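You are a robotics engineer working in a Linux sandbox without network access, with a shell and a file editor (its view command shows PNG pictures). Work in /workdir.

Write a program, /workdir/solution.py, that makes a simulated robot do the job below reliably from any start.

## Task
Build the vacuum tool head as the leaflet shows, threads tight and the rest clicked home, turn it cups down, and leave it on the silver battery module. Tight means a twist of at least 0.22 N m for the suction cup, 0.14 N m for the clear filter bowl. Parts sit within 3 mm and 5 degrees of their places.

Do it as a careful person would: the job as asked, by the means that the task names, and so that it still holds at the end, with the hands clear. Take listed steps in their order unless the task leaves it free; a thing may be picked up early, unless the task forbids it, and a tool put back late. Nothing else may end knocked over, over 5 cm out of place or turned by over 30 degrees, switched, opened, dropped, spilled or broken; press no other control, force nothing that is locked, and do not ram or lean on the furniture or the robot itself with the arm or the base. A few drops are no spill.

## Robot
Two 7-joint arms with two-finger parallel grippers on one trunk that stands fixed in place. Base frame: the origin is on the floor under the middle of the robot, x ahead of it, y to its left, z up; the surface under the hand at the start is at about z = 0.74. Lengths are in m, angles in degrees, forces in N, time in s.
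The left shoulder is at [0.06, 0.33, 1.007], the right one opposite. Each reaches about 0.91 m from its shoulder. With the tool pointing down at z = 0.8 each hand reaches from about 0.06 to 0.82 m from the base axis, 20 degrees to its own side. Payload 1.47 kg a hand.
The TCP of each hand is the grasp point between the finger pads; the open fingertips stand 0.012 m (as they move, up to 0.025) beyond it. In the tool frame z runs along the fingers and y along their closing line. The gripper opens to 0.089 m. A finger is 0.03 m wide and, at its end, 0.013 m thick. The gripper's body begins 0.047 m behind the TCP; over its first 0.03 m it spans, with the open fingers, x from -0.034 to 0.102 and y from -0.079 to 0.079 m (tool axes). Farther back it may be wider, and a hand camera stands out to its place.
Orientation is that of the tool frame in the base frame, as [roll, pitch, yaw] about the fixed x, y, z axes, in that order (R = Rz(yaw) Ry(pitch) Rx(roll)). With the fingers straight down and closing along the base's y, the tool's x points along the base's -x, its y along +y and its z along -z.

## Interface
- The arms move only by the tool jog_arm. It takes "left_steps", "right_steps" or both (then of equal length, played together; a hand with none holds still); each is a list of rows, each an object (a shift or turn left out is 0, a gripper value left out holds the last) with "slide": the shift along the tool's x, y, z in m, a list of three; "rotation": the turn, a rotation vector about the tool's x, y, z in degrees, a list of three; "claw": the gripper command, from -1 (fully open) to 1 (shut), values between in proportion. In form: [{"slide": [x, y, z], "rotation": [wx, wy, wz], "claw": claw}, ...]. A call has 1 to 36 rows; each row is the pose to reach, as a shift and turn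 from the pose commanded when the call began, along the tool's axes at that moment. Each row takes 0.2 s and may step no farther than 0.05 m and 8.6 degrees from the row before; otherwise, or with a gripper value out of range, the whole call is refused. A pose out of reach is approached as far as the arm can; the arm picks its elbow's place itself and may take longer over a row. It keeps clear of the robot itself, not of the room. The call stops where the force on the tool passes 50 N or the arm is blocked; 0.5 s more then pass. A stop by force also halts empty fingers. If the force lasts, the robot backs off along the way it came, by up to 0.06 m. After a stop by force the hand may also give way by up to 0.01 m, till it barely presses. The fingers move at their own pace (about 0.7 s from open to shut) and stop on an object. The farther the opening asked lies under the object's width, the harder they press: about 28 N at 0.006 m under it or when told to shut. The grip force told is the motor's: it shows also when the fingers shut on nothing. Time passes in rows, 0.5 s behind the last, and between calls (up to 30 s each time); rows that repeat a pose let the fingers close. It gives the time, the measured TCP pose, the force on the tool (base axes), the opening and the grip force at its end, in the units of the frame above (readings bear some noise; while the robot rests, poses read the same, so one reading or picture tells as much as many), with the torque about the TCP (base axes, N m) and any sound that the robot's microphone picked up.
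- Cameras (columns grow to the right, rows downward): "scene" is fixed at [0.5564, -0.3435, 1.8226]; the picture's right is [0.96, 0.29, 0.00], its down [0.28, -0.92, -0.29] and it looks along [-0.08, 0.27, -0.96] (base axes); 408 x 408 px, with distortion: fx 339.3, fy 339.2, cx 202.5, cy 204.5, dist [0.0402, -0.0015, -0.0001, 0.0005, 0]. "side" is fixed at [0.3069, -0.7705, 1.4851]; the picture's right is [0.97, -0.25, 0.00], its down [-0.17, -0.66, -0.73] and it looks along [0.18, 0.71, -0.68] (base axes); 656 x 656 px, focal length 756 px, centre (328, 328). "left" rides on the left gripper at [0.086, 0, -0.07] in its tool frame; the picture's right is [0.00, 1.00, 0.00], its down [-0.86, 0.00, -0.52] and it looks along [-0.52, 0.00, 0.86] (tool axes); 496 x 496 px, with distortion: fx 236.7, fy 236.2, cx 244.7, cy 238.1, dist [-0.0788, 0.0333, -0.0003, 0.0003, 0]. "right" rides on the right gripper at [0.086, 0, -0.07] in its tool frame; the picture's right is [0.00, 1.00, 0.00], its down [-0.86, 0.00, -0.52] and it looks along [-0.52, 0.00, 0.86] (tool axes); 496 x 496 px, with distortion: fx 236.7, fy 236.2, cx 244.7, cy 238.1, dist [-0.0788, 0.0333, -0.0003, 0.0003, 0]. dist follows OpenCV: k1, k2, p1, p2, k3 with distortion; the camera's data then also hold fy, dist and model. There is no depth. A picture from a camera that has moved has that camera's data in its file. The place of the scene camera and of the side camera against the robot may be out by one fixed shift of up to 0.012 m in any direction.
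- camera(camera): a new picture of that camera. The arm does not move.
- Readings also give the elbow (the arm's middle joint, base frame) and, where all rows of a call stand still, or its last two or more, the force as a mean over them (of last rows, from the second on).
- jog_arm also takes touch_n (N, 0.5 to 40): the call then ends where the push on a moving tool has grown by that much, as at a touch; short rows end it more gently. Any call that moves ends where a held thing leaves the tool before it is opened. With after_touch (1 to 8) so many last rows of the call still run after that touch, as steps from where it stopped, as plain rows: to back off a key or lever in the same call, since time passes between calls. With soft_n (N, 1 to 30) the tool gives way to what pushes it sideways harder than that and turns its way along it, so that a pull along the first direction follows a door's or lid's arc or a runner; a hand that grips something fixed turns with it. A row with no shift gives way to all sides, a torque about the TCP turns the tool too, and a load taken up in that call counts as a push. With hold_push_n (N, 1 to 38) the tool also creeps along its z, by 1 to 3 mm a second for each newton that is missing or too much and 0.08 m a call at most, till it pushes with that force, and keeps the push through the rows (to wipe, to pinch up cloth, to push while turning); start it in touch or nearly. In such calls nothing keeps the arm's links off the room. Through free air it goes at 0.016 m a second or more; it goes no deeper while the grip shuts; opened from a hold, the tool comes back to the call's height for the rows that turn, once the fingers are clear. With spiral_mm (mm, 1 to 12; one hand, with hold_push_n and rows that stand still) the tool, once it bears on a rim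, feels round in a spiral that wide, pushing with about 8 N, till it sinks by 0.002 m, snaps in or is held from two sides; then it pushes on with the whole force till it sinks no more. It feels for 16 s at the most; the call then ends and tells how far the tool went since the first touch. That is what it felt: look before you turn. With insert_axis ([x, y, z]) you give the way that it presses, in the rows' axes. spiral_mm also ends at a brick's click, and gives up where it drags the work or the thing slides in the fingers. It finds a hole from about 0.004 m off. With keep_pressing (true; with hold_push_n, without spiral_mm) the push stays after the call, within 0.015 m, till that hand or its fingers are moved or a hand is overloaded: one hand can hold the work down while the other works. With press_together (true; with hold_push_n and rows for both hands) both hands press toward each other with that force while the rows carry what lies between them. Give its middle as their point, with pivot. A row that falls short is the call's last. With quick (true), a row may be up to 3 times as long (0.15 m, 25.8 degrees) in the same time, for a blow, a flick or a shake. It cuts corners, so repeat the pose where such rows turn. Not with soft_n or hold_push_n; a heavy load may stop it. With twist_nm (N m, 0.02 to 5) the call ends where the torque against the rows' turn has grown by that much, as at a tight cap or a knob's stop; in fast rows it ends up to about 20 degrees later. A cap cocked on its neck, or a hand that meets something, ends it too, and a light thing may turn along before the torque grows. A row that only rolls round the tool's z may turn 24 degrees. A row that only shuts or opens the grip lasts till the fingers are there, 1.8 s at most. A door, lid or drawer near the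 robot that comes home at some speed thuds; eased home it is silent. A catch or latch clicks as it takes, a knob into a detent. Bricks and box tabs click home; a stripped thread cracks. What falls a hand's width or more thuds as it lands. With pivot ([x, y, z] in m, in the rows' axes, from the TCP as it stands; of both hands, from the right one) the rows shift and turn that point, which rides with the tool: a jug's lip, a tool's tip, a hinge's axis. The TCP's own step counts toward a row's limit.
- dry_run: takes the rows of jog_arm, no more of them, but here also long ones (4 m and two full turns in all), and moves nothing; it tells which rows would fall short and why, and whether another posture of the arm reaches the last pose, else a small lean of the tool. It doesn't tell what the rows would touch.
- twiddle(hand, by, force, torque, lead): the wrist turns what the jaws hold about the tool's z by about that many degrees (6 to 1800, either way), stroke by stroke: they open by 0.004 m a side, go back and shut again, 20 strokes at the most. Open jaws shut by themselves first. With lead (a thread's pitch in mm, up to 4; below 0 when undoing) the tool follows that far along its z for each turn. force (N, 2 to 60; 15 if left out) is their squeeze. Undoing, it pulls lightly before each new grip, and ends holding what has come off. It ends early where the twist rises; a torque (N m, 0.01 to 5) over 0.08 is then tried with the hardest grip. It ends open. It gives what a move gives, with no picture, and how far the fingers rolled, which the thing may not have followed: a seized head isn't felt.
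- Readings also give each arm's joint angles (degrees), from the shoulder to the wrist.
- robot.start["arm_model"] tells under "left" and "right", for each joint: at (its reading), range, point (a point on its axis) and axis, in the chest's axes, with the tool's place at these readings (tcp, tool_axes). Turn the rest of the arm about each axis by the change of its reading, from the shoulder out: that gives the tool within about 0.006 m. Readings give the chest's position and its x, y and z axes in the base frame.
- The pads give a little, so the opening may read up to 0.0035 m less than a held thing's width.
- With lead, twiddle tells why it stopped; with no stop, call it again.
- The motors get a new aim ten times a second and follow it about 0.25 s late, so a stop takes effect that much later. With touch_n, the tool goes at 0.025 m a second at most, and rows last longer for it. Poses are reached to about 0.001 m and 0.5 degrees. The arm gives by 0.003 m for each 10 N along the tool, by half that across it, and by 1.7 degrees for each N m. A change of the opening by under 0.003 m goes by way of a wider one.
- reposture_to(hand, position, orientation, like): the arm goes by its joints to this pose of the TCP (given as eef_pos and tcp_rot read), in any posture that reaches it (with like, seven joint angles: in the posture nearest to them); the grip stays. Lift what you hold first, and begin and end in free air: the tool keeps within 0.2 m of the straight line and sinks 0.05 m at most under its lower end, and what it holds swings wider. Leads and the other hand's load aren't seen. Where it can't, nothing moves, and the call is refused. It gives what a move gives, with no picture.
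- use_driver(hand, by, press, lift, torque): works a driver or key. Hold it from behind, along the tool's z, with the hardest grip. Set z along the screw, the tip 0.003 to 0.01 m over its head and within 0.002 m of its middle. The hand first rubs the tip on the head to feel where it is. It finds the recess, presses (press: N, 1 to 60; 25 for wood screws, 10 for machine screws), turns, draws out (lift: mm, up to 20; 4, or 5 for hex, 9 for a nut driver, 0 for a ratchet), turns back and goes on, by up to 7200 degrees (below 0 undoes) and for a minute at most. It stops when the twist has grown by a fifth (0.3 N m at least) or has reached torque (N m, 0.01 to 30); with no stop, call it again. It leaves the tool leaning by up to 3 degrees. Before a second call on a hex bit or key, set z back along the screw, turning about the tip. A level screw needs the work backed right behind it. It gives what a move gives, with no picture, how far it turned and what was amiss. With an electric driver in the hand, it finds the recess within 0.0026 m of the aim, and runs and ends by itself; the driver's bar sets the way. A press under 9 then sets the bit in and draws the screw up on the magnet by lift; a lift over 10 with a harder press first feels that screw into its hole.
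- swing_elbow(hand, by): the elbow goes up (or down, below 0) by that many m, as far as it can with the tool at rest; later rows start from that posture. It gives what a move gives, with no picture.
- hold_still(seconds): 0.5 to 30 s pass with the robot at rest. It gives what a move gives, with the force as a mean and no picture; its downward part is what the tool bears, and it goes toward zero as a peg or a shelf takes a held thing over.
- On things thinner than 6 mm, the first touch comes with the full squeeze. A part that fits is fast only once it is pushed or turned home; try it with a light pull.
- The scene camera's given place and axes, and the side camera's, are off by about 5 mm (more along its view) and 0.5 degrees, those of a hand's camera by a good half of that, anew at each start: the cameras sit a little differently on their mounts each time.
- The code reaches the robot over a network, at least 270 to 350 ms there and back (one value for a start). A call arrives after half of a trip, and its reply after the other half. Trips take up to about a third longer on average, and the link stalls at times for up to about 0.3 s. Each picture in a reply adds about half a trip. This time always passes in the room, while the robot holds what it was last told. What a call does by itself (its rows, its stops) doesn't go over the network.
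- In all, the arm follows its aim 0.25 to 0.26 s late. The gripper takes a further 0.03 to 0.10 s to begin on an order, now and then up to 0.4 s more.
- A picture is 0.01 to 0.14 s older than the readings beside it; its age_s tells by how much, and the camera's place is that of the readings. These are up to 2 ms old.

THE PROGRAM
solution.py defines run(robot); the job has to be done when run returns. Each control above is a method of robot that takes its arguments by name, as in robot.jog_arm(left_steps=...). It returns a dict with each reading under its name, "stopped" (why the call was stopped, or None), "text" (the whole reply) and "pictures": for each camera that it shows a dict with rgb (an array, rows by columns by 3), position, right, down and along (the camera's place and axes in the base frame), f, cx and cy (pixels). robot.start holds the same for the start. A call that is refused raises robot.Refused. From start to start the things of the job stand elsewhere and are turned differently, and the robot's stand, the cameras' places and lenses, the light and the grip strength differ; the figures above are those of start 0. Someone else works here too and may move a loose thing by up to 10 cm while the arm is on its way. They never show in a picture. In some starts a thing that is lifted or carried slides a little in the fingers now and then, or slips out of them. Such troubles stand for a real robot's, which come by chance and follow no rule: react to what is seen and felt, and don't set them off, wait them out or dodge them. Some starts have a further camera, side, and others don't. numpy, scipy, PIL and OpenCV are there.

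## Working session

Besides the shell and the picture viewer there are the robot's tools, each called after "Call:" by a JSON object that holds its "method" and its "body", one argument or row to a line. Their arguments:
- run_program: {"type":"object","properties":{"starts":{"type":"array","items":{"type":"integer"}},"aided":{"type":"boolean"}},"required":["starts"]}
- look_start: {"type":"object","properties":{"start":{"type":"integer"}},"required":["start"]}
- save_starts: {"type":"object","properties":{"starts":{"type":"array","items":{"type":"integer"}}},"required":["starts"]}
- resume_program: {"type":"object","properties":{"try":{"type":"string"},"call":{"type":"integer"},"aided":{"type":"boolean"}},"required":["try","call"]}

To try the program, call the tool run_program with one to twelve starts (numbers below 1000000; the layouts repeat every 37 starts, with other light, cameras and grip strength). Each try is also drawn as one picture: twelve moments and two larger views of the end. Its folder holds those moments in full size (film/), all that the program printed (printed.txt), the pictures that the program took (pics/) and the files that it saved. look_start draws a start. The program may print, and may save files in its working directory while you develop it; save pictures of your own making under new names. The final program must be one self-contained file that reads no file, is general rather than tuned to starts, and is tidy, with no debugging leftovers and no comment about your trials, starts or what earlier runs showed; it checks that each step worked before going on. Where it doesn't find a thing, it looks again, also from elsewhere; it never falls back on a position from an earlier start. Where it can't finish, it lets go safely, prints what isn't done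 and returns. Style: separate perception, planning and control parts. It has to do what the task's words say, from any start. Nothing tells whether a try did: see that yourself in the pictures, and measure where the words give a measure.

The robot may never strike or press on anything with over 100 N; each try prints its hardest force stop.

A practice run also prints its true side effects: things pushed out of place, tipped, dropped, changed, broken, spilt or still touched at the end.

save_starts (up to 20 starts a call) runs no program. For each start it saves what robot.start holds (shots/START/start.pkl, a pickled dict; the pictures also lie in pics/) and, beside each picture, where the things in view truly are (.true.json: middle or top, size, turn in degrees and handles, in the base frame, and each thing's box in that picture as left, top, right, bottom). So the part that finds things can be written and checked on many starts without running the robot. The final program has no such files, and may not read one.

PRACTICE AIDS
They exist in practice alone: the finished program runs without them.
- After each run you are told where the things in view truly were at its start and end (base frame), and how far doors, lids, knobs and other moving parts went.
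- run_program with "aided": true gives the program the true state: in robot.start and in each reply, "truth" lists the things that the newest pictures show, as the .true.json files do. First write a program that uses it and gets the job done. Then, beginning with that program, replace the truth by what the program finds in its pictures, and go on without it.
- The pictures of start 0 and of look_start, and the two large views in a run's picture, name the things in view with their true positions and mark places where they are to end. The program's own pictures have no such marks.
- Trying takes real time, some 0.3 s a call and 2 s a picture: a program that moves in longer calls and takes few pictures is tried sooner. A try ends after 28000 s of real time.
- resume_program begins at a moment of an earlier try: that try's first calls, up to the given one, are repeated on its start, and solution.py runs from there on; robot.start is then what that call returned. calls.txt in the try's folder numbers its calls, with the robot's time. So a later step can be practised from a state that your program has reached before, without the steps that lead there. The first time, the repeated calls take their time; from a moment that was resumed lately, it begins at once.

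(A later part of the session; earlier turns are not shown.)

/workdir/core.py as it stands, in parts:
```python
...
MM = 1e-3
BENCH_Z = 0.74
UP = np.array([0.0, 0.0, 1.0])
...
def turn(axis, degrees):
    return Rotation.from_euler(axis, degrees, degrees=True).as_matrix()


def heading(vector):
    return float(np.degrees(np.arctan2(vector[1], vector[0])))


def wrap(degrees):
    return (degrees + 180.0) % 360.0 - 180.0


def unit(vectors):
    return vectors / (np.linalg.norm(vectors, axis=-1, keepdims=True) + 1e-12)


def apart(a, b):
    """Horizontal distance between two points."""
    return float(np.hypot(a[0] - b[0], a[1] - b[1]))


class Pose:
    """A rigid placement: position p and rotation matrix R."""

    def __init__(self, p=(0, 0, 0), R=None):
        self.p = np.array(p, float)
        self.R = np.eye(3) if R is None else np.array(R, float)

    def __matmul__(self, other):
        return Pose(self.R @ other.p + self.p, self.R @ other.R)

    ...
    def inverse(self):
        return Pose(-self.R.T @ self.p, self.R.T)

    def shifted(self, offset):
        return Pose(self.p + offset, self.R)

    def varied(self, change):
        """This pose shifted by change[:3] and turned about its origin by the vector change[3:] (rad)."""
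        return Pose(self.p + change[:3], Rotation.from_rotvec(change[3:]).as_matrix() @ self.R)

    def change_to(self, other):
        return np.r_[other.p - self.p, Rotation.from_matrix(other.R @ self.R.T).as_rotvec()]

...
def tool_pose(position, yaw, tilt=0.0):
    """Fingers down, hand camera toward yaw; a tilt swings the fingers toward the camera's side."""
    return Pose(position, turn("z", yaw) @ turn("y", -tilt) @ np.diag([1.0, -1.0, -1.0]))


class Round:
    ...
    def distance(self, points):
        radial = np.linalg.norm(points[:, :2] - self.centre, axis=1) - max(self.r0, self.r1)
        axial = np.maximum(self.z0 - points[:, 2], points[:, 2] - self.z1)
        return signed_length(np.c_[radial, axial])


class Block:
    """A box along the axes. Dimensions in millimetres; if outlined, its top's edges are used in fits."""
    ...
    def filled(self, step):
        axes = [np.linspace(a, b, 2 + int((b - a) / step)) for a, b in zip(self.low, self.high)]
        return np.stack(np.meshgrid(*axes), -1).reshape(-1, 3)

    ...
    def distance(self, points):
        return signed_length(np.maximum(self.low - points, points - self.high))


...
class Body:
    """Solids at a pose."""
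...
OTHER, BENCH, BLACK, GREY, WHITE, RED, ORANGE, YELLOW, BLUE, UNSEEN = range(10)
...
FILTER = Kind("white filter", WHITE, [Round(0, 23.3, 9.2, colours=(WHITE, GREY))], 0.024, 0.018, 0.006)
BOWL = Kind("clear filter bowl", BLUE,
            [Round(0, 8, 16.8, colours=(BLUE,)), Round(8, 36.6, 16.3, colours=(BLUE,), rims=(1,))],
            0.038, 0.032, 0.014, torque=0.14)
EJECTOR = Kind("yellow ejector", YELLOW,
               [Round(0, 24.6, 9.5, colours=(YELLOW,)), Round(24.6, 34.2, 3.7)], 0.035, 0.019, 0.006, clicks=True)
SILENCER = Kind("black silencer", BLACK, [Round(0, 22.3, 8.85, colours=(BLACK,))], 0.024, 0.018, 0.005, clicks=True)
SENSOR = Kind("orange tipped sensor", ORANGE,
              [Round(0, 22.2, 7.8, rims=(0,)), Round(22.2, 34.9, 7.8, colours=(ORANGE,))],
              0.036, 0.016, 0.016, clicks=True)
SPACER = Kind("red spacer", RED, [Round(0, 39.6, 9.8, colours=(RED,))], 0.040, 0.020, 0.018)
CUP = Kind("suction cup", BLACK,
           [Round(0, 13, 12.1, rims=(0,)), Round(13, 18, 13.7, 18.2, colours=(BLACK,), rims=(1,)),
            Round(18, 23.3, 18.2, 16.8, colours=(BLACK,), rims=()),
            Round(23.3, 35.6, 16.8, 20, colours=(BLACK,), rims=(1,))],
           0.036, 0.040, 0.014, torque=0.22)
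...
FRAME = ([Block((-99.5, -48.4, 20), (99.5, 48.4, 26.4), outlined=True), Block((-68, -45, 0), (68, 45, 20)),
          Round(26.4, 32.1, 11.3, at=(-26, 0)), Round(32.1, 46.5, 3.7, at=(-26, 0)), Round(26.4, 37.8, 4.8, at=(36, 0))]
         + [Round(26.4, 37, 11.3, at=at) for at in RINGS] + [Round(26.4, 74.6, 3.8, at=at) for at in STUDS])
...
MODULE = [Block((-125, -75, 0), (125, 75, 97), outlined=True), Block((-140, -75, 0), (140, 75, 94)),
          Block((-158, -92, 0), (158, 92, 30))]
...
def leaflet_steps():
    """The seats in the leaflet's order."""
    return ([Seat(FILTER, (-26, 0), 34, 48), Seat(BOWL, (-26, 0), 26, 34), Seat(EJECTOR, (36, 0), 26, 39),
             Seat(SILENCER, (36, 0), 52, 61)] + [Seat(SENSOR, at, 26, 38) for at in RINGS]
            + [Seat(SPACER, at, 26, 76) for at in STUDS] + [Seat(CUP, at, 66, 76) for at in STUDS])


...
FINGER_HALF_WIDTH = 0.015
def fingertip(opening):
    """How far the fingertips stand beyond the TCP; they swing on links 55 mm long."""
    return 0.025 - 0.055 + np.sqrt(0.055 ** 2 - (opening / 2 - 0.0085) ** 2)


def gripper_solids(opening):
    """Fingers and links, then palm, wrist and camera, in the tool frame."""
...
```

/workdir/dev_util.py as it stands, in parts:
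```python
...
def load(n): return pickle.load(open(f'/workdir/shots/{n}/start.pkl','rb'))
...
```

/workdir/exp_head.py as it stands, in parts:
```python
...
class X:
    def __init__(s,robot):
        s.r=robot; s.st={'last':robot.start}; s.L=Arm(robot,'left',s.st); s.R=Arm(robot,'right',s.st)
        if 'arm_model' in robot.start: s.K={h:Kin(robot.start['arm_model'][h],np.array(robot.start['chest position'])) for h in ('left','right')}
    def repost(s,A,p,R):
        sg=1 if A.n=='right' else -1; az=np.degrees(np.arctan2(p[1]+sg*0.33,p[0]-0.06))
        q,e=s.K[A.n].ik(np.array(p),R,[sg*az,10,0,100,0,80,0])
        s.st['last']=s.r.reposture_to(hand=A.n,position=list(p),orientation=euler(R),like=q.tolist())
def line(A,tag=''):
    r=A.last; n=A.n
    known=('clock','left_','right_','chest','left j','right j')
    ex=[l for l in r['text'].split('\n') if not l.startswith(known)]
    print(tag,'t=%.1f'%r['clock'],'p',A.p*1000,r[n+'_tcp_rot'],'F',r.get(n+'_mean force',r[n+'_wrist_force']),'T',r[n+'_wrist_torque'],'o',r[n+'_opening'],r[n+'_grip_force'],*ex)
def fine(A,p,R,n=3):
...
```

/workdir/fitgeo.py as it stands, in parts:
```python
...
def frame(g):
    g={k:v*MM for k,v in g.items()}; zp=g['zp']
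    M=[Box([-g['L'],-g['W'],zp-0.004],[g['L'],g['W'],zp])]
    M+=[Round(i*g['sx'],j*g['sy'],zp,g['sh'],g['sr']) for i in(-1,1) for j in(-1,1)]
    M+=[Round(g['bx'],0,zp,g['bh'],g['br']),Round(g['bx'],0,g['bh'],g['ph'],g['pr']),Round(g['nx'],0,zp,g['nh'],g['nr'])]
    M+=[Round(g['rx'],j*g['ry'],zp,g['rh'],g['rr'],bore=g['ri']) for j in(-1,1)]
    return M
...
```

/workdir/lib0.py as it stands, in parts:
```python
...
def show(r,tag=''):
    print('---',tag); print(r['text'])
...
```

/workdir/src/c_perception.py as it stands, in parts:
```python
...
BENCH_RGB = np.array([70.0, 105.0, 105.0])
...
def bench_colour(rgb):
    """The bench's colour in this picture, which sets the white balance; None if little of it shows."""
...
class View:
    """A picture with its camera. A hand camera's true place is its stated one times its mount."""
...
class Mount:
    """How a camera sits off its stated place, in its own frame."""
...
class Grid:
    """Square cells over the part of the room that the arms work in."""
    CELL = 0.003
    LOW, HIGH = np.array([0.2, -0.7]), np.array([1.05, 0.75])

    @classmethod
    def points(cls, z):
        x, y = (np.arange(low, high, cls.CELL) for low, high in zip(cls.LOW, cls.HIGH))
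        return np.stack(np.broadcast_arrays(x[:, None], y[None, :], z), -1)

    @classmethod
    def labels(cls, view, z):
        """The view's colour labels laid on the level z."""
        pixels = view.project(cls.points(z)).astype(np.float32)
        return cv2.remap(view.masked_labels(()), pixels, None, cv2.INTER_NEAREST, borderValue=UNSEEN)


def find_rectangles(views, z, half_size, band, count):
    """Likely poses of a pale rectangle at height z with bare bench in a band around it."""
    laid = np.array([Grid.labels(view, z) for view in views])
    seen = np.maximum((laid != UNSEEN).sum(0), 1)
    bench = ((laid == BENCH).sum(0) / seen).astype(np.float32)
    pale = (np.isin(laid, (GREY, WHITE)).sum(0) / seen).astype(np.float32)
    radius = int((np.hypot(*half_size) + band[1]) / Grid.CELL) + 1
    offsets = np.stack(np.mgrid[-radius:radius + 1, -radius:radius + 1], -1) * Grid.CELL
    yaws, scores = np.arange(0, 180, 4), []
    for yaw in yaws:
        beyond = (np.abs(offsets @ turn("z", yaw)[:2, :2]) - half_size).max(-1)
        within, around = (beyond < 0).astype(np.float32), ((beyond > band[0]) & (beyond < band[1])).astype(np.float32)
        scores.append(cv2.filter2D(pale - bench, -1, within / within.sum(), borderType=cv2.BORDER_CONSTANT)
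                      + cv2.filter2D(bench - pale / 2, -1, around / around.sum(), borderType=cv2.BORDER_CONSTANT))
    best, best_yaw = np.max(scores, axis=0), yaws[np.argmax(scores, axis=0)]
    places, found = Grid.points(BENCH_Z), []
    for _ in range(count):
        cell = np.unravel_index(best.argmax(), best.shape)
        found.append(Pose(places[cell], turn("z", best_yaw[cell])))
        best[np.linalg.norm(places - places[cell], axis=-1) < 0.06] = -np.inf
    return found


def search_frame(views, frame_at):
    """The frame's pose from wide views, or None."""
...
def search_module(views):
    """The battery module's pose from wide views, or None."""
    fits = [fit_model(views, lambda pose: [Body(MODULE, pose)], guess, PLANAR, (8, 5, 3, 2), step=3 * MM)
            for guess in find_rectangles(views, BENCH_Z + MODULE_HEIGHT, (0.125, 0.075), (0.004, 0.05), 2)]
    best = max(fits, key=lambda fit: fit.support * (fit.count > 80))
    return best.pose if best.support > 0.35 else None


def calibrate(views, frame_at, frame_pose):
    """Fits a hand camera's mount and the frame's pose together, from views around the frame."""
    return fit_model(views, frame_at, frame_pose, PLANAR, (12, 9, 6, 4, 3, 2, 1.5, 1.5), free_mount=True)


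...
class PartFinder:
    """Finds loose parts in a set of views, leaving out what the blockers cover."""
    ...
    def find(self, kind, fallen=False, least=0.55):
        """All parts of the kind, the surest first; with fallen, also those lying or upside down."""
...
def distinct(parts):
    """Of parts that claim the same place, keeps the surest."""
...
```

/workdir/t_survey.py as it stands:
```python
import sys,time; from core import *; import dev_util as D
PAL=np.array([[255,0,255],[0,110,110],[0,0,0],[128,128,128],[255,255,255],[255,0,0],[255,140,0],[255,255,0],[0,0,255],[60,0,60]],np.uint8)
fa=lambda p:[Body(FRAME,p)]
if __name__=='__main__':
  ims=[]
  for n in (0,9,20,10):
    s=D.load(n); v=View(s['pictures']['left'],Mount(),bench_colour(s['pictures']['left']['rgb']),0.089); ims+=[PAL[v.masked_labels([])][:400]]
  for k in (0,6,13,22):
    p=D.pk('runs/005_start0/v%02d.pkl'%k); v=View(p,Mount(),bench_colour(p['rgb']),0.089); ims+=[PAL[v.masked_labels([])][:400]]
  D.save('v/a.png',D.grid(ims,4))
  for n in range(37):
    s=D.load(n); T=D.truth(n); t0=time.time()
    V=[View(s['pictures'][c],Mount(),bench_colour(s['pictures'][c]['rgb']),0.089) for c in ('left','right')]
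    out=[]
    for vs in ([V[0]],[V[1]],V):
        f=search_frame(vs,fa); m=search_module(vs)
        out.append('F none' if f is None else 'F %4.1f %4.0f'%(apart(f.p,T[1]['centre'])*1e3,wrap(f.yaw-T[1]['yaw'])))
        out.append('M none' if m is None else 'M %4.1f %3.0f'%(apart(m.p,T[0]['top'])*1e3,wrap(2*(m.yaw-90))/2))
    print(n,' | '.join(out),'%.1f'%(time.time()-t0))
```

View /workdir/v/a.png

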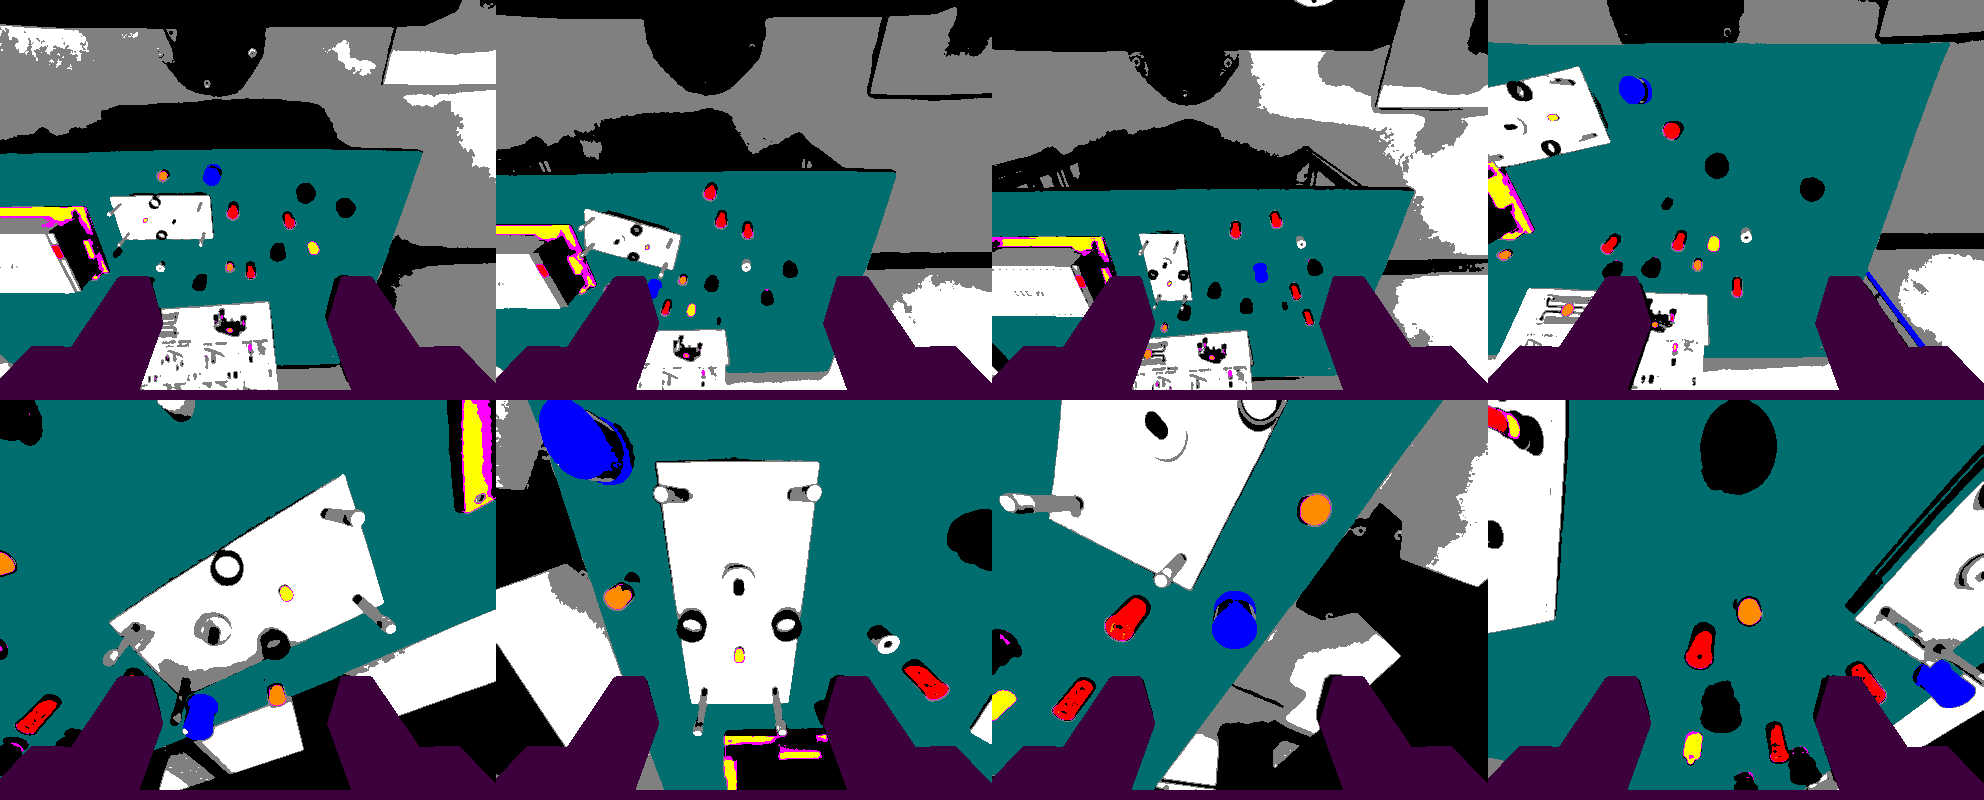

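```bash
cd /workdir; sleep 60; cat /tmp/bash_jobs.1000/a74458387ae6/stdout; kill -- -$(cat /tmp/bash_jobs.1000/a74458387ae6/pid); cat > prof.py <<'E'
from t_survey import *
import cProfile,pstats
s=D.load(0); V=[View(s['pictures'][c],Mount(),bench_colour(s['pictures'][c]['rgb']),0.089) for c in ('left','right')]
cProfile.run('search_frame(V,fa)','/tmp/p'); pstats.Stats('/tmp/p').sort_stats('tottime').print_stats(8)
E
python3 prof.py | tail -16
```

```text
         176387 function calls (176379 primitive calls) in 3.822 seconds

   Ordered by: internal time
   List reduced from 221 to 8 due to restriction <8>

   ncalls  tottime  percall  cumtime  percall filename:lineno(function)
       90    2.993    0.033    2.993    0.033 {filter2D}
     3505    0.201    0.000    0.201    0.000 {method 'reduce' of 'numpy.ufunc' objects}
       44    0.141    0.003    0.141    0.003 {method 'argmax' of 'numpy.ndarray' objects}
      122    0.050    0.000    0.050    0.000 {remap}
        1    0.041    0.041    3.379    3.379 /workdir/core.py:518(find_rectangles)
      326    0.035    0.000    0.043    0.000 /workdir/core.py:341(lens)
      432    0.034    0.000    0.066    0.000 /workdir/core.py:117(hides)
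```

```bash
cd /workdir/src; sed -i 's/    CELL = 0.003/    CELL = 0.005/; s/np.arange(0, 180, 4), \[\]/np.arange(0, 180, 5), []/' c_perception.py
cat >> c_perception.py <<'E'
# -------------------------------------------------------------------- the bench and the leaflet

def bare_bench(views):
    """The cells that some view shows as bench."""
    return np.any([Grid.labels(view, BENCH_Z) == BENCH for view in views], axis=0)


def search_leaflet(views, bench, others):
    """The leaflet's stand as a slab leaning back from its front edge; None if it does not show."""
    places = Grid.points(BENCH_Z)
    pale = np.any([np.isin(Grid.labels(view, BENCH_Z), (GREY, WHITE)) for view in views], axis=0) & ~bench
    for body in others:
        pale &= body.distance(places.reshape(-1, 3) + UP * 0.02).reshape(pale.shape) > 0.03
    pale = cv2.morphologyEx(pale.astype(np.uint8), cv2.MORPH_OPEN, np.ones((9, 9))) > 0
    front = pale[8:] & ~pale[7:-1] & bench[6:-2] & bench[:-8]
    front &= (bench[::-1].cumsum(0)[::-1].max(1) > 0)[8:, None]
    columns = np.flatnonzero(front.any(0))
    edge = places[8 + front.argmax(0)[columns], columns, :2]
    best = np.zeros((0, 2))
    for yaw in range(-30, 31):
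        depth = edge @ turn("z", yaw)[:2, 0]
        together = np.abs(depth[:, None] - depth) < Grid.CELL
        if len(edge) and together.sum(1).max() > len(best):
            best, best_yaw = edge[together[together.sum(1).argmax()]], yaw
    if len(best) < 40:
        return None
    half = np.ptp(best[:, 1]) / 2 / MM + 10
    middle = np.r_[(best.min(0) + best.max(0)) / 2, BENCH_Z]
    return Body([Block((0, -half, 0), (100, half, 305))], Pose(middle, turn("z", best_yaw) @ turn("y", 29)))


E
cat > d_planning.py <<'E'
# ======================================================================================
# Planning
# ======================================================================================

ARM_LENGTH, WRIST_LENGTH, WRIST_OFFSET = 0.649, 0.247, 0.076
YAW_RANGE = 140         # how far the camera may turn from pointing away from the shoulder
TRAVEL_Z = BENCH_Z + 0.18
HOVER = 0.05


def spare_reach(shoulder, pose):
    """How much farther the arm could stretch at this tool pose."""
    axis, outward = pose.R[:, 2], pose.p - shoulder
    wrist = pose.p - WRIST_LENGTH * axis - WRIST_OFFSET * unit(outward - axis * (outward @ axis))
    return ARM_LENGTH - float(np.linalg.norm(wrist - shoulder))


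def in_reach(shoulder, pose, spare=0.012):
    """Whether the arm reaches the pose and the travelling height over it."""
    above = pose.shifted(UP * max(TRAVEL_Z - pose.p[2], 0))
    return min(spare_reach(shoulder, pose), spare_reach(shoulder, above)) > spare


def clearance(tool, opening, obstacles):
    """The least distance between the hand at this pose and the obstacles."""
    solids = gripper_solids(opening)
    points = tool(np.concatenate([solid.filled(0.007 if index < 4 else 0.012) for index, solid in enumerate(solids)]))
    near = [body for body in obstacles if len(body.solids) > 4 or apart(body.pose.p, tool.p) < 0.4]
    return min([body.distance(points).min() for body in near], default=1.0)


def grasp_pose(kind, foot, yaw, tilt=0.0, floor=None):
    """The tool pose that holds an upright part, its lowest finger corner staying over the floor."""
    inset = 0.008
    cos, sin = np.cos(np.radians(tilt)), abs(np.sin(np.radians(tilt)))
    lowest = (foot[2] if floor is None else floor) + 0.004
    height = max(foot[2] + kind.grip + inset * cos, lowest + inset * cos + FINGER_HALF_WIDTH * sin)
    pads = tool_pose((foot[0], foot[1], height), yaw, tilt)
    return pads.shifted(-pads.R[:, 2] * (fingertip(kind.width) - inset))


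@dataclass
class Approach:
    """A way for a hand to get at a place."""
    hand: object
    yaw: float
    tilt: float
    room: float     # clearance
    cost: float


def best_approach(hand, pose_at, opening, obstacles, tilts=(0,), spread=YAW_RANGE):
    """The yaw and tilt, of those in reach, that leave the most room with the least turning; or None."""
    outward = heading(pose_at(0, 0).p - hand.shoulder)
    best = None
    for tilt in tilts:
        for swing in sorted(np.arange(-spread, spread + 1, 10), key=abs):
            effort = abs(swing) / 400 + abs(tilt) / 40
            pose = pose_at(outward + swing, tilt)
            if (best is None or effort < best.cost) and in_reach(hand.shoulder, pose):
                room = clearance(pose, opening, obstacles)
                cost = effort + 1.5 * max(1 - room / 0.014, 0) ** 2 + 10 * (room < 0.001)
                if best is None or cost < best.cost:
                    best = Approach(hand, outward + swing, tilt, room, cost)
    return best


E
cat > e_control.py <<'E'
# ======================================================================================
# Control
# ======================================================================================

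class Link:
    """The robot's controls, with the latest readings."""

    def __init__(self, robot):
        self.robot, self.readings = robot, robot.start

    def call(self, control, **arguments):
        self.readings = getattr(self.robot, control)(**arguments)
        return self.readings


class Hand:
    """One arm with its gripper and camera."""

    def __init__(self, link, name):
        self.link, self.name = link, name
        self.side = 1 if name == "left" else -1
        start = link.robot.start
        self.shoulder = np.array(start["chest position"]) + start["arm_model"][name]["point"][0]
        self.mount = Mount()
        self.balance = BENCH_RGB
        self.aim = self.pose    # estimate of the commanded pose, which rows are counted from

    # ---------------------------------------------------------------- readings

    def read(self, key):
        return self.link.readings[f"{self.name}_{key}"]

    @property
    def pose(self):
        return Pose(self.read("eef_pos"), turn("xyz", self.read("tcp_rot")))

    @property
    def opening(self):
        return self.read("opening")

    @property
    def force(self):
        return np.array(self.link.readings.get(f"{self.name}_mean force", self.read("wrist_force")))

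    def view_of(self, picture):
        balance = bench_colour(picture["rgb"])
        self.balance = self.balance if balance is None else balance
        return View(picture, self.mount, self.balance, self.opening)

    def look(self):
        return self.view_of(self.link.robot.camera(camera=self.name)["pictures"][self.name])

    # ---------------------------------------------------------------- moving

    def jog(self, rows, **options):
        """Plays rows and tells why they were stopped, if they were."""
        stopped = self.link.call("jog_arm", **{f"{self.name}_steps": rows}, **options)["stopped"]
        self.aim = self.pose
        return stopped

    def follow(self, poses, opening=None, **options):
        """Moves through the poses, one for each row."""
        while poses:
            now, poses = poses[:20], poses[20:]
            back = self.aim.inverse()
            rows = [row(back @ pose, opening) for pose in now]
            stopped = self.jog(rows, **options)
            if stopped:
                return stopped
            error = now[-1].change_to(self.pose)
            if np.linalg.norm(error[:3]) < 2 * MM and np.linalg.norm(error[3:]) < 0.02:
                self.aim = now[-1].varied(0.4 * error)
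        return None

    def line(self, start, goal, step, spin=0.0):
        """Poses along a straight line; spin is the part of the turn that goes about the vertical."""
        change = Pose(start.p, turn("z", spin) @ start.R).change_to(goal)
        count = int(max(np.linalg.norm(change[:3]) / step, (abs(spin) + np.degrees(np.linalg.norm(change[3:]))) / 8)) + 1
        poses = []
        for share in np.arange(1, count + 1) / count:
            pose = Pose(start.p, turn("z", spin) @ start.R).varied(share * change)
            poses.append(Pose(pose.p, turn("z", (share - 1) * spin) @ pose.R))
        return poses

    def move(self, goal, opening=None, step=0.025, **options):
        return self.follow(self.line(self.aim, goal, step), opening, **options)

    def settle(self, goal, tolerance=0.5 * MM):
        """Moves to the goal and corrects what is left sideways."""
        for _ in range(3):
            if self.follow(self.line(self.aim, goal, 0.015) + [goal]) or apart(self.pose.p, goal.p) < tolerance:
                return

    def swing_of(self, pose):
        """How far the camera is turned from pointing away from the shoulder."""
        return wrap(heading(pose.R[:, 1]) + 90 - heading(pose.p - self.shoulder))

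    def travel(self, goal, opening=None):
        """Goes up, across at a safe height and down, turning the way that the wrist allows."""
        start = self.aim
        up, over = (pose.shifted(UP * max(TRAVEL_Z - pose.p[2], 0)) for pose in (start, goal))
        spin = (self.swing_of(over) - self.swing_of(up)
                + wrap(heading(over.p - self.shoulder) - heading(up.p - self.shoulder)))
        rise = self.line(start, up, 0.03) * (up.p[2] > start.p[2])
        sink = self.line(over, goal, 0.02) * (over.p[2] > goal.p[2])
        stopped = self.follow(rise + self.line(up, over, 0.035, spin) + sink[:0], opening)
        stopped = stopped or (sink and self.follow(sink))
        if not stopped and np.linalg.norm(self.pose.p - goal.p) > 0.004:
            stopped = self.move(goal)
        return not stopped and np.linalg.norm(self.pose.p - goal.p) < 0.004

    def reposture(self, goal, like=None):
        """Goes by the joints, in free air; by default into the posture with the elbow up."""
        like = like or [-self.side * heading(goal.p - self.shoulder), 0, 0, 110, 0, 70, 0]
        self.link.call("reposture_to", hand=self.name, position=goal.p.tolist(), like=[float(x) for x in like],
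                       orientation=Rotation.from_matrix(goal.R).as_euler("xyz", degrees=True).tolist())
        self.aim = self.pose

    @property
    def parking(self):
        return tool_pose((0.33, self.side * 0.48, BENCH_Z + 0.31), self.side * 30)

    def set_opening(self, opening):
        aim = self.aim
        self.jog([row(Pose(), opening)])
        self.aim = aim


def row(step, opening=None):
    """A jog_arm row for a step in the tool's frame."""
    fields = {"slide": step.p.tolist(), "rotation": Rotation.from_matrix(step.R).as_rotvec(degrees=True).tolist()}
    if opening is not None:
        fields["claw"] = float(np.clip(1 - opening / 0.0447, -1, 1))
    return fields


E
cat > f_job.py <<'E'
# ======================================================================================
# The job
# ======================================================================================

KINDS = (CUP, BOWL, SPACER, EJECTOR, SENSOR, FILTER, SILENCER)


class Job:
    def __init__(self, robot):
        self.link = Link(robot)
        self.left, self.right = self.hands = Hand(self.link, "left"), Hand(self.link, "right")
        self.seats, self.filled = leaflet_steps(), []
        self.frame = self.module = self.leaflet = self.bench = None
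        self.parts = []

    def assembly_at(self, pose):
        return [Body(FRAME, pose)] + [Body(seat.kind.solids, pose @ seat.pose) for seat in self.filled]

    @property
    def fixtures(self):
        return self.assembly_at(self.frame) + [Body(MODULE, self.module)]

    def obstacles(self, but=None):
        loose = [part.body for part in self.parts if part is not but]
        return self.fixtures + loose + ([self.leaflet] if self.leaflet else [])

    def wide_views(self, hand):
        places = [(0.47, 0.33), (0.66, 0.26), (0.55, 0.07)] if hand is self.left else [(0.47, -0.33), (0.6, -0.1)]
        views = []
        for x, y in places:
            place = np.array([x, y, BENCH_Z + 0.31])
            hand.travel(tool_pose(place, heading(place - hand.shoulder), 25))
            views.append(hand.look())
        return views

    def calibration_views(self, hand):
        views = []
        outward = heading(self.frame.p - hand.shoulder)
        for swing, tilt in ((-85, 0), (0, 25), (85, 0)):
            pose = tool_pose(self.frame.p + UP * 0.17, outward + swing, tilt)
            pose = pose.shifted(-turn("z", outward + swing)[:, 0] * 0.025)
            while not in_reach(hand.shoulder, pose, 0.025):
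                pose = pose.shifted(-turn("z", outward)[:, 0] * 0.01)
            hand.travel(pose)
            views.append(hand.look())
        return views

    def survey(self):
        start = self.link.robot.start["pictures"]
        views = {hand: [hand.view_of(start[hand.name])] if hand.name in start else [] for hand in self.hands}
        for hand in self.hands:
            hand.reposture(hand.parking)
        for hand in (self.right, self.left):
            views[hand] += self.wide_views(hand)
            self.frame = self.frame or search_frame(views[hand], self.assembly_at)
            close = self.calibration_views(hand)
            fit = calibrate(close + views[hand][-1:], self.assembly_at, self.frame)
            self.frame = fit.pose
            if hand is self.right:
                hand.travel(hand.parking)
        wide = views[self.left] + views[self.right]
        self.module = search_module(wide)
        self.bench = bare_bench(wide)
        self.leaflet = search_leaflet(wide, self.bench, self.fixtures)
        finder = PartFinder(wide, self.fixtures)
        self.parts = distinct([part for kind in KINDS for part in finder.find(kind)])


def run(robot):
    Job(robot).survey()
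E
cd ..; cat > devtail.py <<'E'


# ---- development harness
import pickle as _pickle, time as _time, traceback as _tb, sys as _sys
np.set_printoptions(precision=2, suppress=True, linewidth=200)
class _Proxy:
    def __init__(s, robot):
        s._r = robot; s.start = robot.start; s.log = [('start', {}, robot.start)]; s.Refused = robot.Refused; s.out = open('trace.txt', 'w'); s.n = 0
    def __getattr__(s, name):
        def f(**kw):
            who = [fr.name for fr in _tb.extract_stack()[:-1] if fr.name not in ('call', 'jog', 'follow', 'f', 'run', '<module>', '_run_code', '_run_module_as_main', '_main')]
            r = getattr(s._r, name)(**kw)
            if name != 'dry_run': s.n += 1
            s.log.append((name, kw, r))
            h = kw.get('hand') or kw.get('camera') or ('left' if 'left_steps' in kw else 'right')
            txt = '%d %s %s %s %s' % (s.n, h[0], name, '>'.join(who[-3:]), {k: v for k, v in kw.items() if k not in ('hand', 'camera', 'left_steps', 'right_steps', 'position', 'orientation', 'like')} or '')
            if h + '_eef_pos' in r:
                ex = [l[:230] for l in r['text'].split('\n') if not l.startswith(('clock', 'left_', 'right_', 'chest', 'left j', 'right j', 'stops so'))]
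                txt += ' t=%.0f p%s r%s F%s T%s o%.1f g%.0f %s' % (r['clock'], np.array(r[h + '_eef_pos']) * 1000, r[h + '_tcp_rot'], np.round(r.get(h + '_mean force', r[h + '_wrist_force']), 1), r[h + '_wrist_torque'], r[h + '_opening'] * 1000, r[h + '_grip_force'], ' | '.join(ex))
            s.out.write(txt + '\n'); s.out.flush()
            return r
        return f
    def note(s, *a):
        t = '   # ' + ' '.join(str(x) for x in a); s.out.write(t + '\n'); s.out.flush()
    def dump(s):
        _pickle.dump(s.log, open('log.pkl', 'wb'))
_main = globals().get('experiment', run)
def run(robot):
    global note
    p = _Proxy(robot); note = p.note
    try: _main(p)
    finally:
        p.dump(); print('cpu %.0f' % _time.process_time())
E
cat > build.sh <<'E'
#!/bin/bash
# build.sh [experiment file]: src -> core.py; solution.py = core + experiment + dev harness
cd /workdir; cat src/[a-f]_*.py > core.py; cat core.py $1 devtail.py > solution.py; python3 -m py_compile solution.py
E
cat > e1.py <<'E'
def experiment(robot):
    j=Job(robot); j.survey()
    for h in j.hands: print(h.name,h.mount.pose.p*1000,Rotation.from_matrix(h.mount.pose.R).as_rotvec()*1000)
E
./build.sh e1.py
```

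```text
(no output)
```

Call:
{"method": "run_program", "body": {
  "starts": [0,9,20],
  "aided": true
}}

```text
start 0: the program crashed; ended at 9 s after 2 calls; force stops 0; side effects: none; picture: runs/009_start0/film.png
truly, at the start (base frame, m): silver battery module top [0.56, -0.35, 0.837], turned -90.0 degrees; tool head frame middle [0.49, -0.02, 0.778], turned -90.0 degrees; red spacer middle [0.631, 0.162, 0.76], turned -143.0 degrees; red spacer middle [0.498, 0.241, 0.76], turned -104.0 degrees; red spacer middle [0.475, 0.125, 0.76], turned 179.0 degrees; red spacer middle [0.678, -0.097, 0.76], turned -131.0 degrees; white filter middle [0.623, -0.053, 0.752], turned 139.0 degrees; suction cup middle [0.437, 0.267, 0.758], turned -175.0 degrees; suction cup middle [0.579, 0.222, 0.758], turned -112.0 degrees; suction cup middle [0.67, 0.036, 0.758], turned -37.0 degrees; suction cup middle [0.469, 0.354, 0.758], turned -162.0 degrees; clear filter bowl middle [0.401, 0.088, 0.759], turned -24.0 degrees; yellow ejector middle [0.574, 0.307, 0.757], turned -49.0 degrees; black silencer middle [0.586, -0.153, 0.752], turned -110.0 degrees; orange tipped sensor middle [0.615, 0.114, 0.758], turned -66.0 degrees; orange tipped sensor middle [0.399, -0.004, 0.758], turned 128.0 degrees
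truly, at the end (base frame, m): silver battery module top [0.56, -0.35, 0.837], turned -90.0 degrees; tool head frame middle [0.49, -0.02, 0.778], turned -90.0 degrees; red spacer middle [0.631, 0.162, 0.76], turned -143.0 degrees; red spacer middle [0.498, 0.241, 0.76], turned -104.0 degrees; red spacer middle [0.475, 0.125, 0.76], turned 179.0 degrees; red spacer middle [0.678, -0.097, 0.76], turned -131.0 degrees; white filter middle [0.623, -0.053, 0.752], turned 139.0 degrees; suction cup middle [0.437, 0.267, 0.758], turned -175.0 degrees; suction cup middle [0.579, 0.222, 0.758], turned -112.0 degrees; suction cup middle [0.67, 0.036, 0.758], turned -37.0 degrees; suction cup middle [0.469, 0.354, 0.758], turned -162.0 degrees; clear filter bowl middle [0.401, 0.088, 0.759], turned -24.0 degrees; yellow ejector middle [0.574, 0.307, 0.757], turned -49.0 degrees; black silencer middle [0.586, -0.153, 0.752], turned -110.0 degrees; orange tipped sensor middle [0.615, 0.114, 0.758], turned -66.0 degrees; orange tipped sensor middle [0.399, -0.004, 0.758], turned 128.0 degrees
cpu 4
Traceback (most recent call last):
  File "solution.py", line 1030, in run
    try: _main(p)
         ~~~~~^^^
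  File "solution.py", line 998, in experiment
    j=Job(robot); j.survey()
                  ~~~~~~~~^^
  File "solution.py", line 980, in survey
    views[hand] += self.wide_views(hand)
                   ~~~~~~~~~~~~~~~^^^^^^
  File "solution.py", line 958, in wide_views
    hand.travel(tool_pose(place, heading(place - hand.shoulder), 25))
    ~~~~~~~~~~~^^^^^^^^^^^^^^^^^^^^^^^^^^^^^^^^^^^^^^^^^^^^^^^^^^^^^^
  File "solution.py", line 894, in travel
    rise = self.line(start, up, 0.03) * (up.p[2] > start.p[2])
           ~~~~~~~~~~~~~~~~~~~~~~~~~~~^~~~~~~~~~~~~~~~~~~~~~~~
TypeError: can't multiply sequence by non-int of type 'numpy.bool'

start 9: the program crashed; ended at 9 s after 2 calls; force stops 0; side effects: none; picture: runs/009_start9/film.png
truly, at the start (base frame, m): silver battery module top [0.61, -0.4, 0.837], turned -90.0 degrees; tool head frame middle [0.55, -0.101, 0.778], turned 71.0 degrees; red spacer middle [0.439, 0.079, 0.76], turned -166.0 degrees; red spacer middle [0.526, 0.151, 0.76], turned -53.0 degrees; red spacer middle [0.5, 0.097, 0.76], turned -100.0 degrees; red spacer middle [0.761, -0.063, 0.76], turned 18.0 degrees; white filter middle [0.625, 0.148, 0.752], turned 144.0 degrees; suction cup middle [0.674, 0.064, 0.758], turned 133.0 degrees; suction cup middle [0.724, 0.202, 0.758], turned -25.0 degrees; suction cup middle [0.746, -0.227, 0.758], turned -78.0 degrees; suction cup middle [0.631, 0.25, 0.758], turned -41.0 degrees; clear filter bowl middle [0.697, -0.087, 0.759], turned 94.0 degrees; yellow ejector middle [0.779, 0.0, 0.757], turned -77.0 degrees; black silencer middle [0.828, 0.072, 0.752], turned -160.0 degrees; orange tipped sensor middle [0.658, -0.003, 0.758], turned 154.0 degrees; orange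 tipped sensor middle [0.689, -0.194, 0.758], turned 56.0 degrees
truly, at the end (base frame, m): silver battery module top [0.61, -0.4, 0.837], turned -90.0 degrees; tool head frame middle [0.55, -0.101, 0.778], turned 71.0 degrees; red spacer middle [0.439, 0.079, 0.76], turned -166.0 degrees; red spacer middle [0.526, 0.151, 0.76], turned -53.0 degrees; red spacer middle [0.5, 0.097, 0.76], turned -100.0 degrees; red spacer middle [0.761, -0.063, 0.76], turned 18.0 degrees; white filter middle [0.625, 0.148, 0.752], turned 144.0 degrees; suction cup middle [0.674, 0.064, 0.758], turned 133.0 degrees; suction cup middle [0.724, 0.202, 0.758], turned -25.0 degrees; suction cup middle [0.746, -0.227, 0.758], turned -78.0 degrees; suction cup middle [0.631, 0.25, 0.758], turned -41.0 degrees; clear filter bowl middle [0.697, -0.087, 0.759], turned 94.0 degrees; yellow ejector middle [0.779, 0.0, 0.757], turned -77.0 degrees; black silencer middle [0.828, 0.072, 0.752], turned -160.0 degrees; orange tipped sensor middle [0.658, -0.003, 0.758], turned 154.0 degrees; orange tipped sensor middle [0.689, -0.194, 0.758], turned 56.0 degrees
cpu 2
Traceback (most recent call last):
  File "solution.py", line 1030, in run
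    try: _main(p)
         ~~~~~^^^
  File "solution.py", line 998, in experiment
    j=Job(robot); j.survey()
                  ~~~~~~~~^^
  File "solution.py", line 980, in survey
    views[hand] += self.wide_views(hand)
                   ~~~~~~~~~~~~~~~^^^^^^
  File "solution.py", line 958, in wide_views
    hand.travel(tool_pose(place, heading(place - hand.shoulder), 25))
    ~~~~~~~~~~~^^^^^^^^^^^^^^^^^^^^^^^^^^^^^^^^^^^^^^^^^^^^^^^^^^^^^^
  File "solution.py", line 894, in travel
    rise = self.line(start, up, 0.03) * (up.p[2] > start.p[2])
           ~~~~~~~~~~~~~~~~~~~~~~~~~~~^~~~~~~~~~~~~~~~~~~~~~~~
TypeError: can't multiply sequence by non-int of type 'numpy.bool'

start 20: the program crashed; ended at 9 s after 2 calls; force stops 0; side effects: none; picture: runs/009_start20/film.png
truly, at the start (base frame, m): silver battery module top [0.61, -0.25, 0.837], turned -90.0 degrees; tool head frame middle [0.599, 0.051, 0.778], turned -1.0 degrees; red spacer middle [0.491, 0.214, 0.76], turned 4.0 degrees; red spacer middle [0.674, 0.367, 0.76], turned 7.0 degrees; red spacer middle [0.467, 0.298, 0.76], turned -17.0 degrees; red spacer middle [0.774, 0.417, 0.76], turned -172.0 degrees; white filter middle [0.528, 0.362, 0.752], turned -75.0 degrees; suction cup middle [0.754, 0.071, 0.758], turned 162.0 degrees; suction cup middle [0.669, 0.159, 0.758], turned 142.0 degrees; suction cup middle [0.726, 0.241, 0.758], turned -6.0 degrees; suction cup middle [0.595, 0.402, 0.758], turned -68.0 degrees; clear filter bowl middle [0.614, 0.275, 0.759], turned 65.0 degrees; yellow ejector middle [0.795, -0.067, 0.757], turned 158.0 degrees; black silencer middle [0.739, 0.348, 0.752], turned 77.0 degrees; orange tipped sensor middle [0.74, -0.102, 0.758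], turned 52.0 degrees; orange tipped sensor middle [0.807, 0.009, 0.758], turned -85.0 degrees
truly, at the end (base frame, m): silver battery module top [0.61, -0.25, 0.837], turned -90.0 degrees; tool head frame middle [0.599, 0.051, 0.778], turned -1.0 degrees; red spacer middle [0.491, 0.214, 0.76], turned 4.0 degrees; red spacer middle [0.674, 0.367, 0.76], turned 7.0 degrees; red spacer middle [0.467, 0.298, 0.76], turned -17.0 degrees; red spacer middle [0.774, 0.417, 0.76], turned -172.0 degrees; white filter middle [0.528, 0.362, 0.752], turned -75.0 degrees; suction cup middle [0.754, 0.071, 0.758], turned 162.0 degrees; suction cup middle [0.669, 0.159, 0.758], turned 142.0 degrees; suction cup middle [0.726, 0.241, 0.758], turned -6.0 degrees; suction cup middle [0.595, 0.402, 0.758], turned -68.0 degrees; clear filter bowl middle [0.614, 0.275, 0.759], turned 65.0 degrees; yellow ejector middle [0.795, -0.067, 0.757], turned 158.0 degrees; black silencer middle [0.739, 0.348, 0.752], turned 77.0 degrees; orange tipped sensor middle [0.74, -0.102, 0.758], turned 52.0 degrees; orange tipped sensor middle [0.807, 0.009, 0.758], turned -85.0 degrees
cpu 4
Traceback (most recent call last):
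  File "solution.py", line 1030, in run
    try: _main(p)
         ~~~~~^^^
  File "solution.py", line 998, in experiment
    j=Job(robot); j.survey()
                  ~~~~~~~~^^
  File "solution.py", line 980, in survey
    views[hand] += self.wide_views(hand)
                   ~~~~~~~~~~~~~~~^^^^^^
  File "solution.py", line 958, in wide_views
    hand.travel(tool_pose(place, heading(place - hand.shoulder), 25))
    ~~~~~~~~~~~^^^^^^^^^^^^^^^^^^^^^^^^^^^^^^^^^^^^^^^^^^^^^^^^^^^^^^
  File "solution.py", line 894, in travel
    rise = self.line(start, up, 0.03) * (up.p[2] > start.p[2])
           ~~~~~~~~~~~~~~~~~~~~~~~~~~~^~~~~~~~~~~~~~~~~~~~~~~~
TypeError: can't multiply sequence by non-int of type 'numpy.bool'
```

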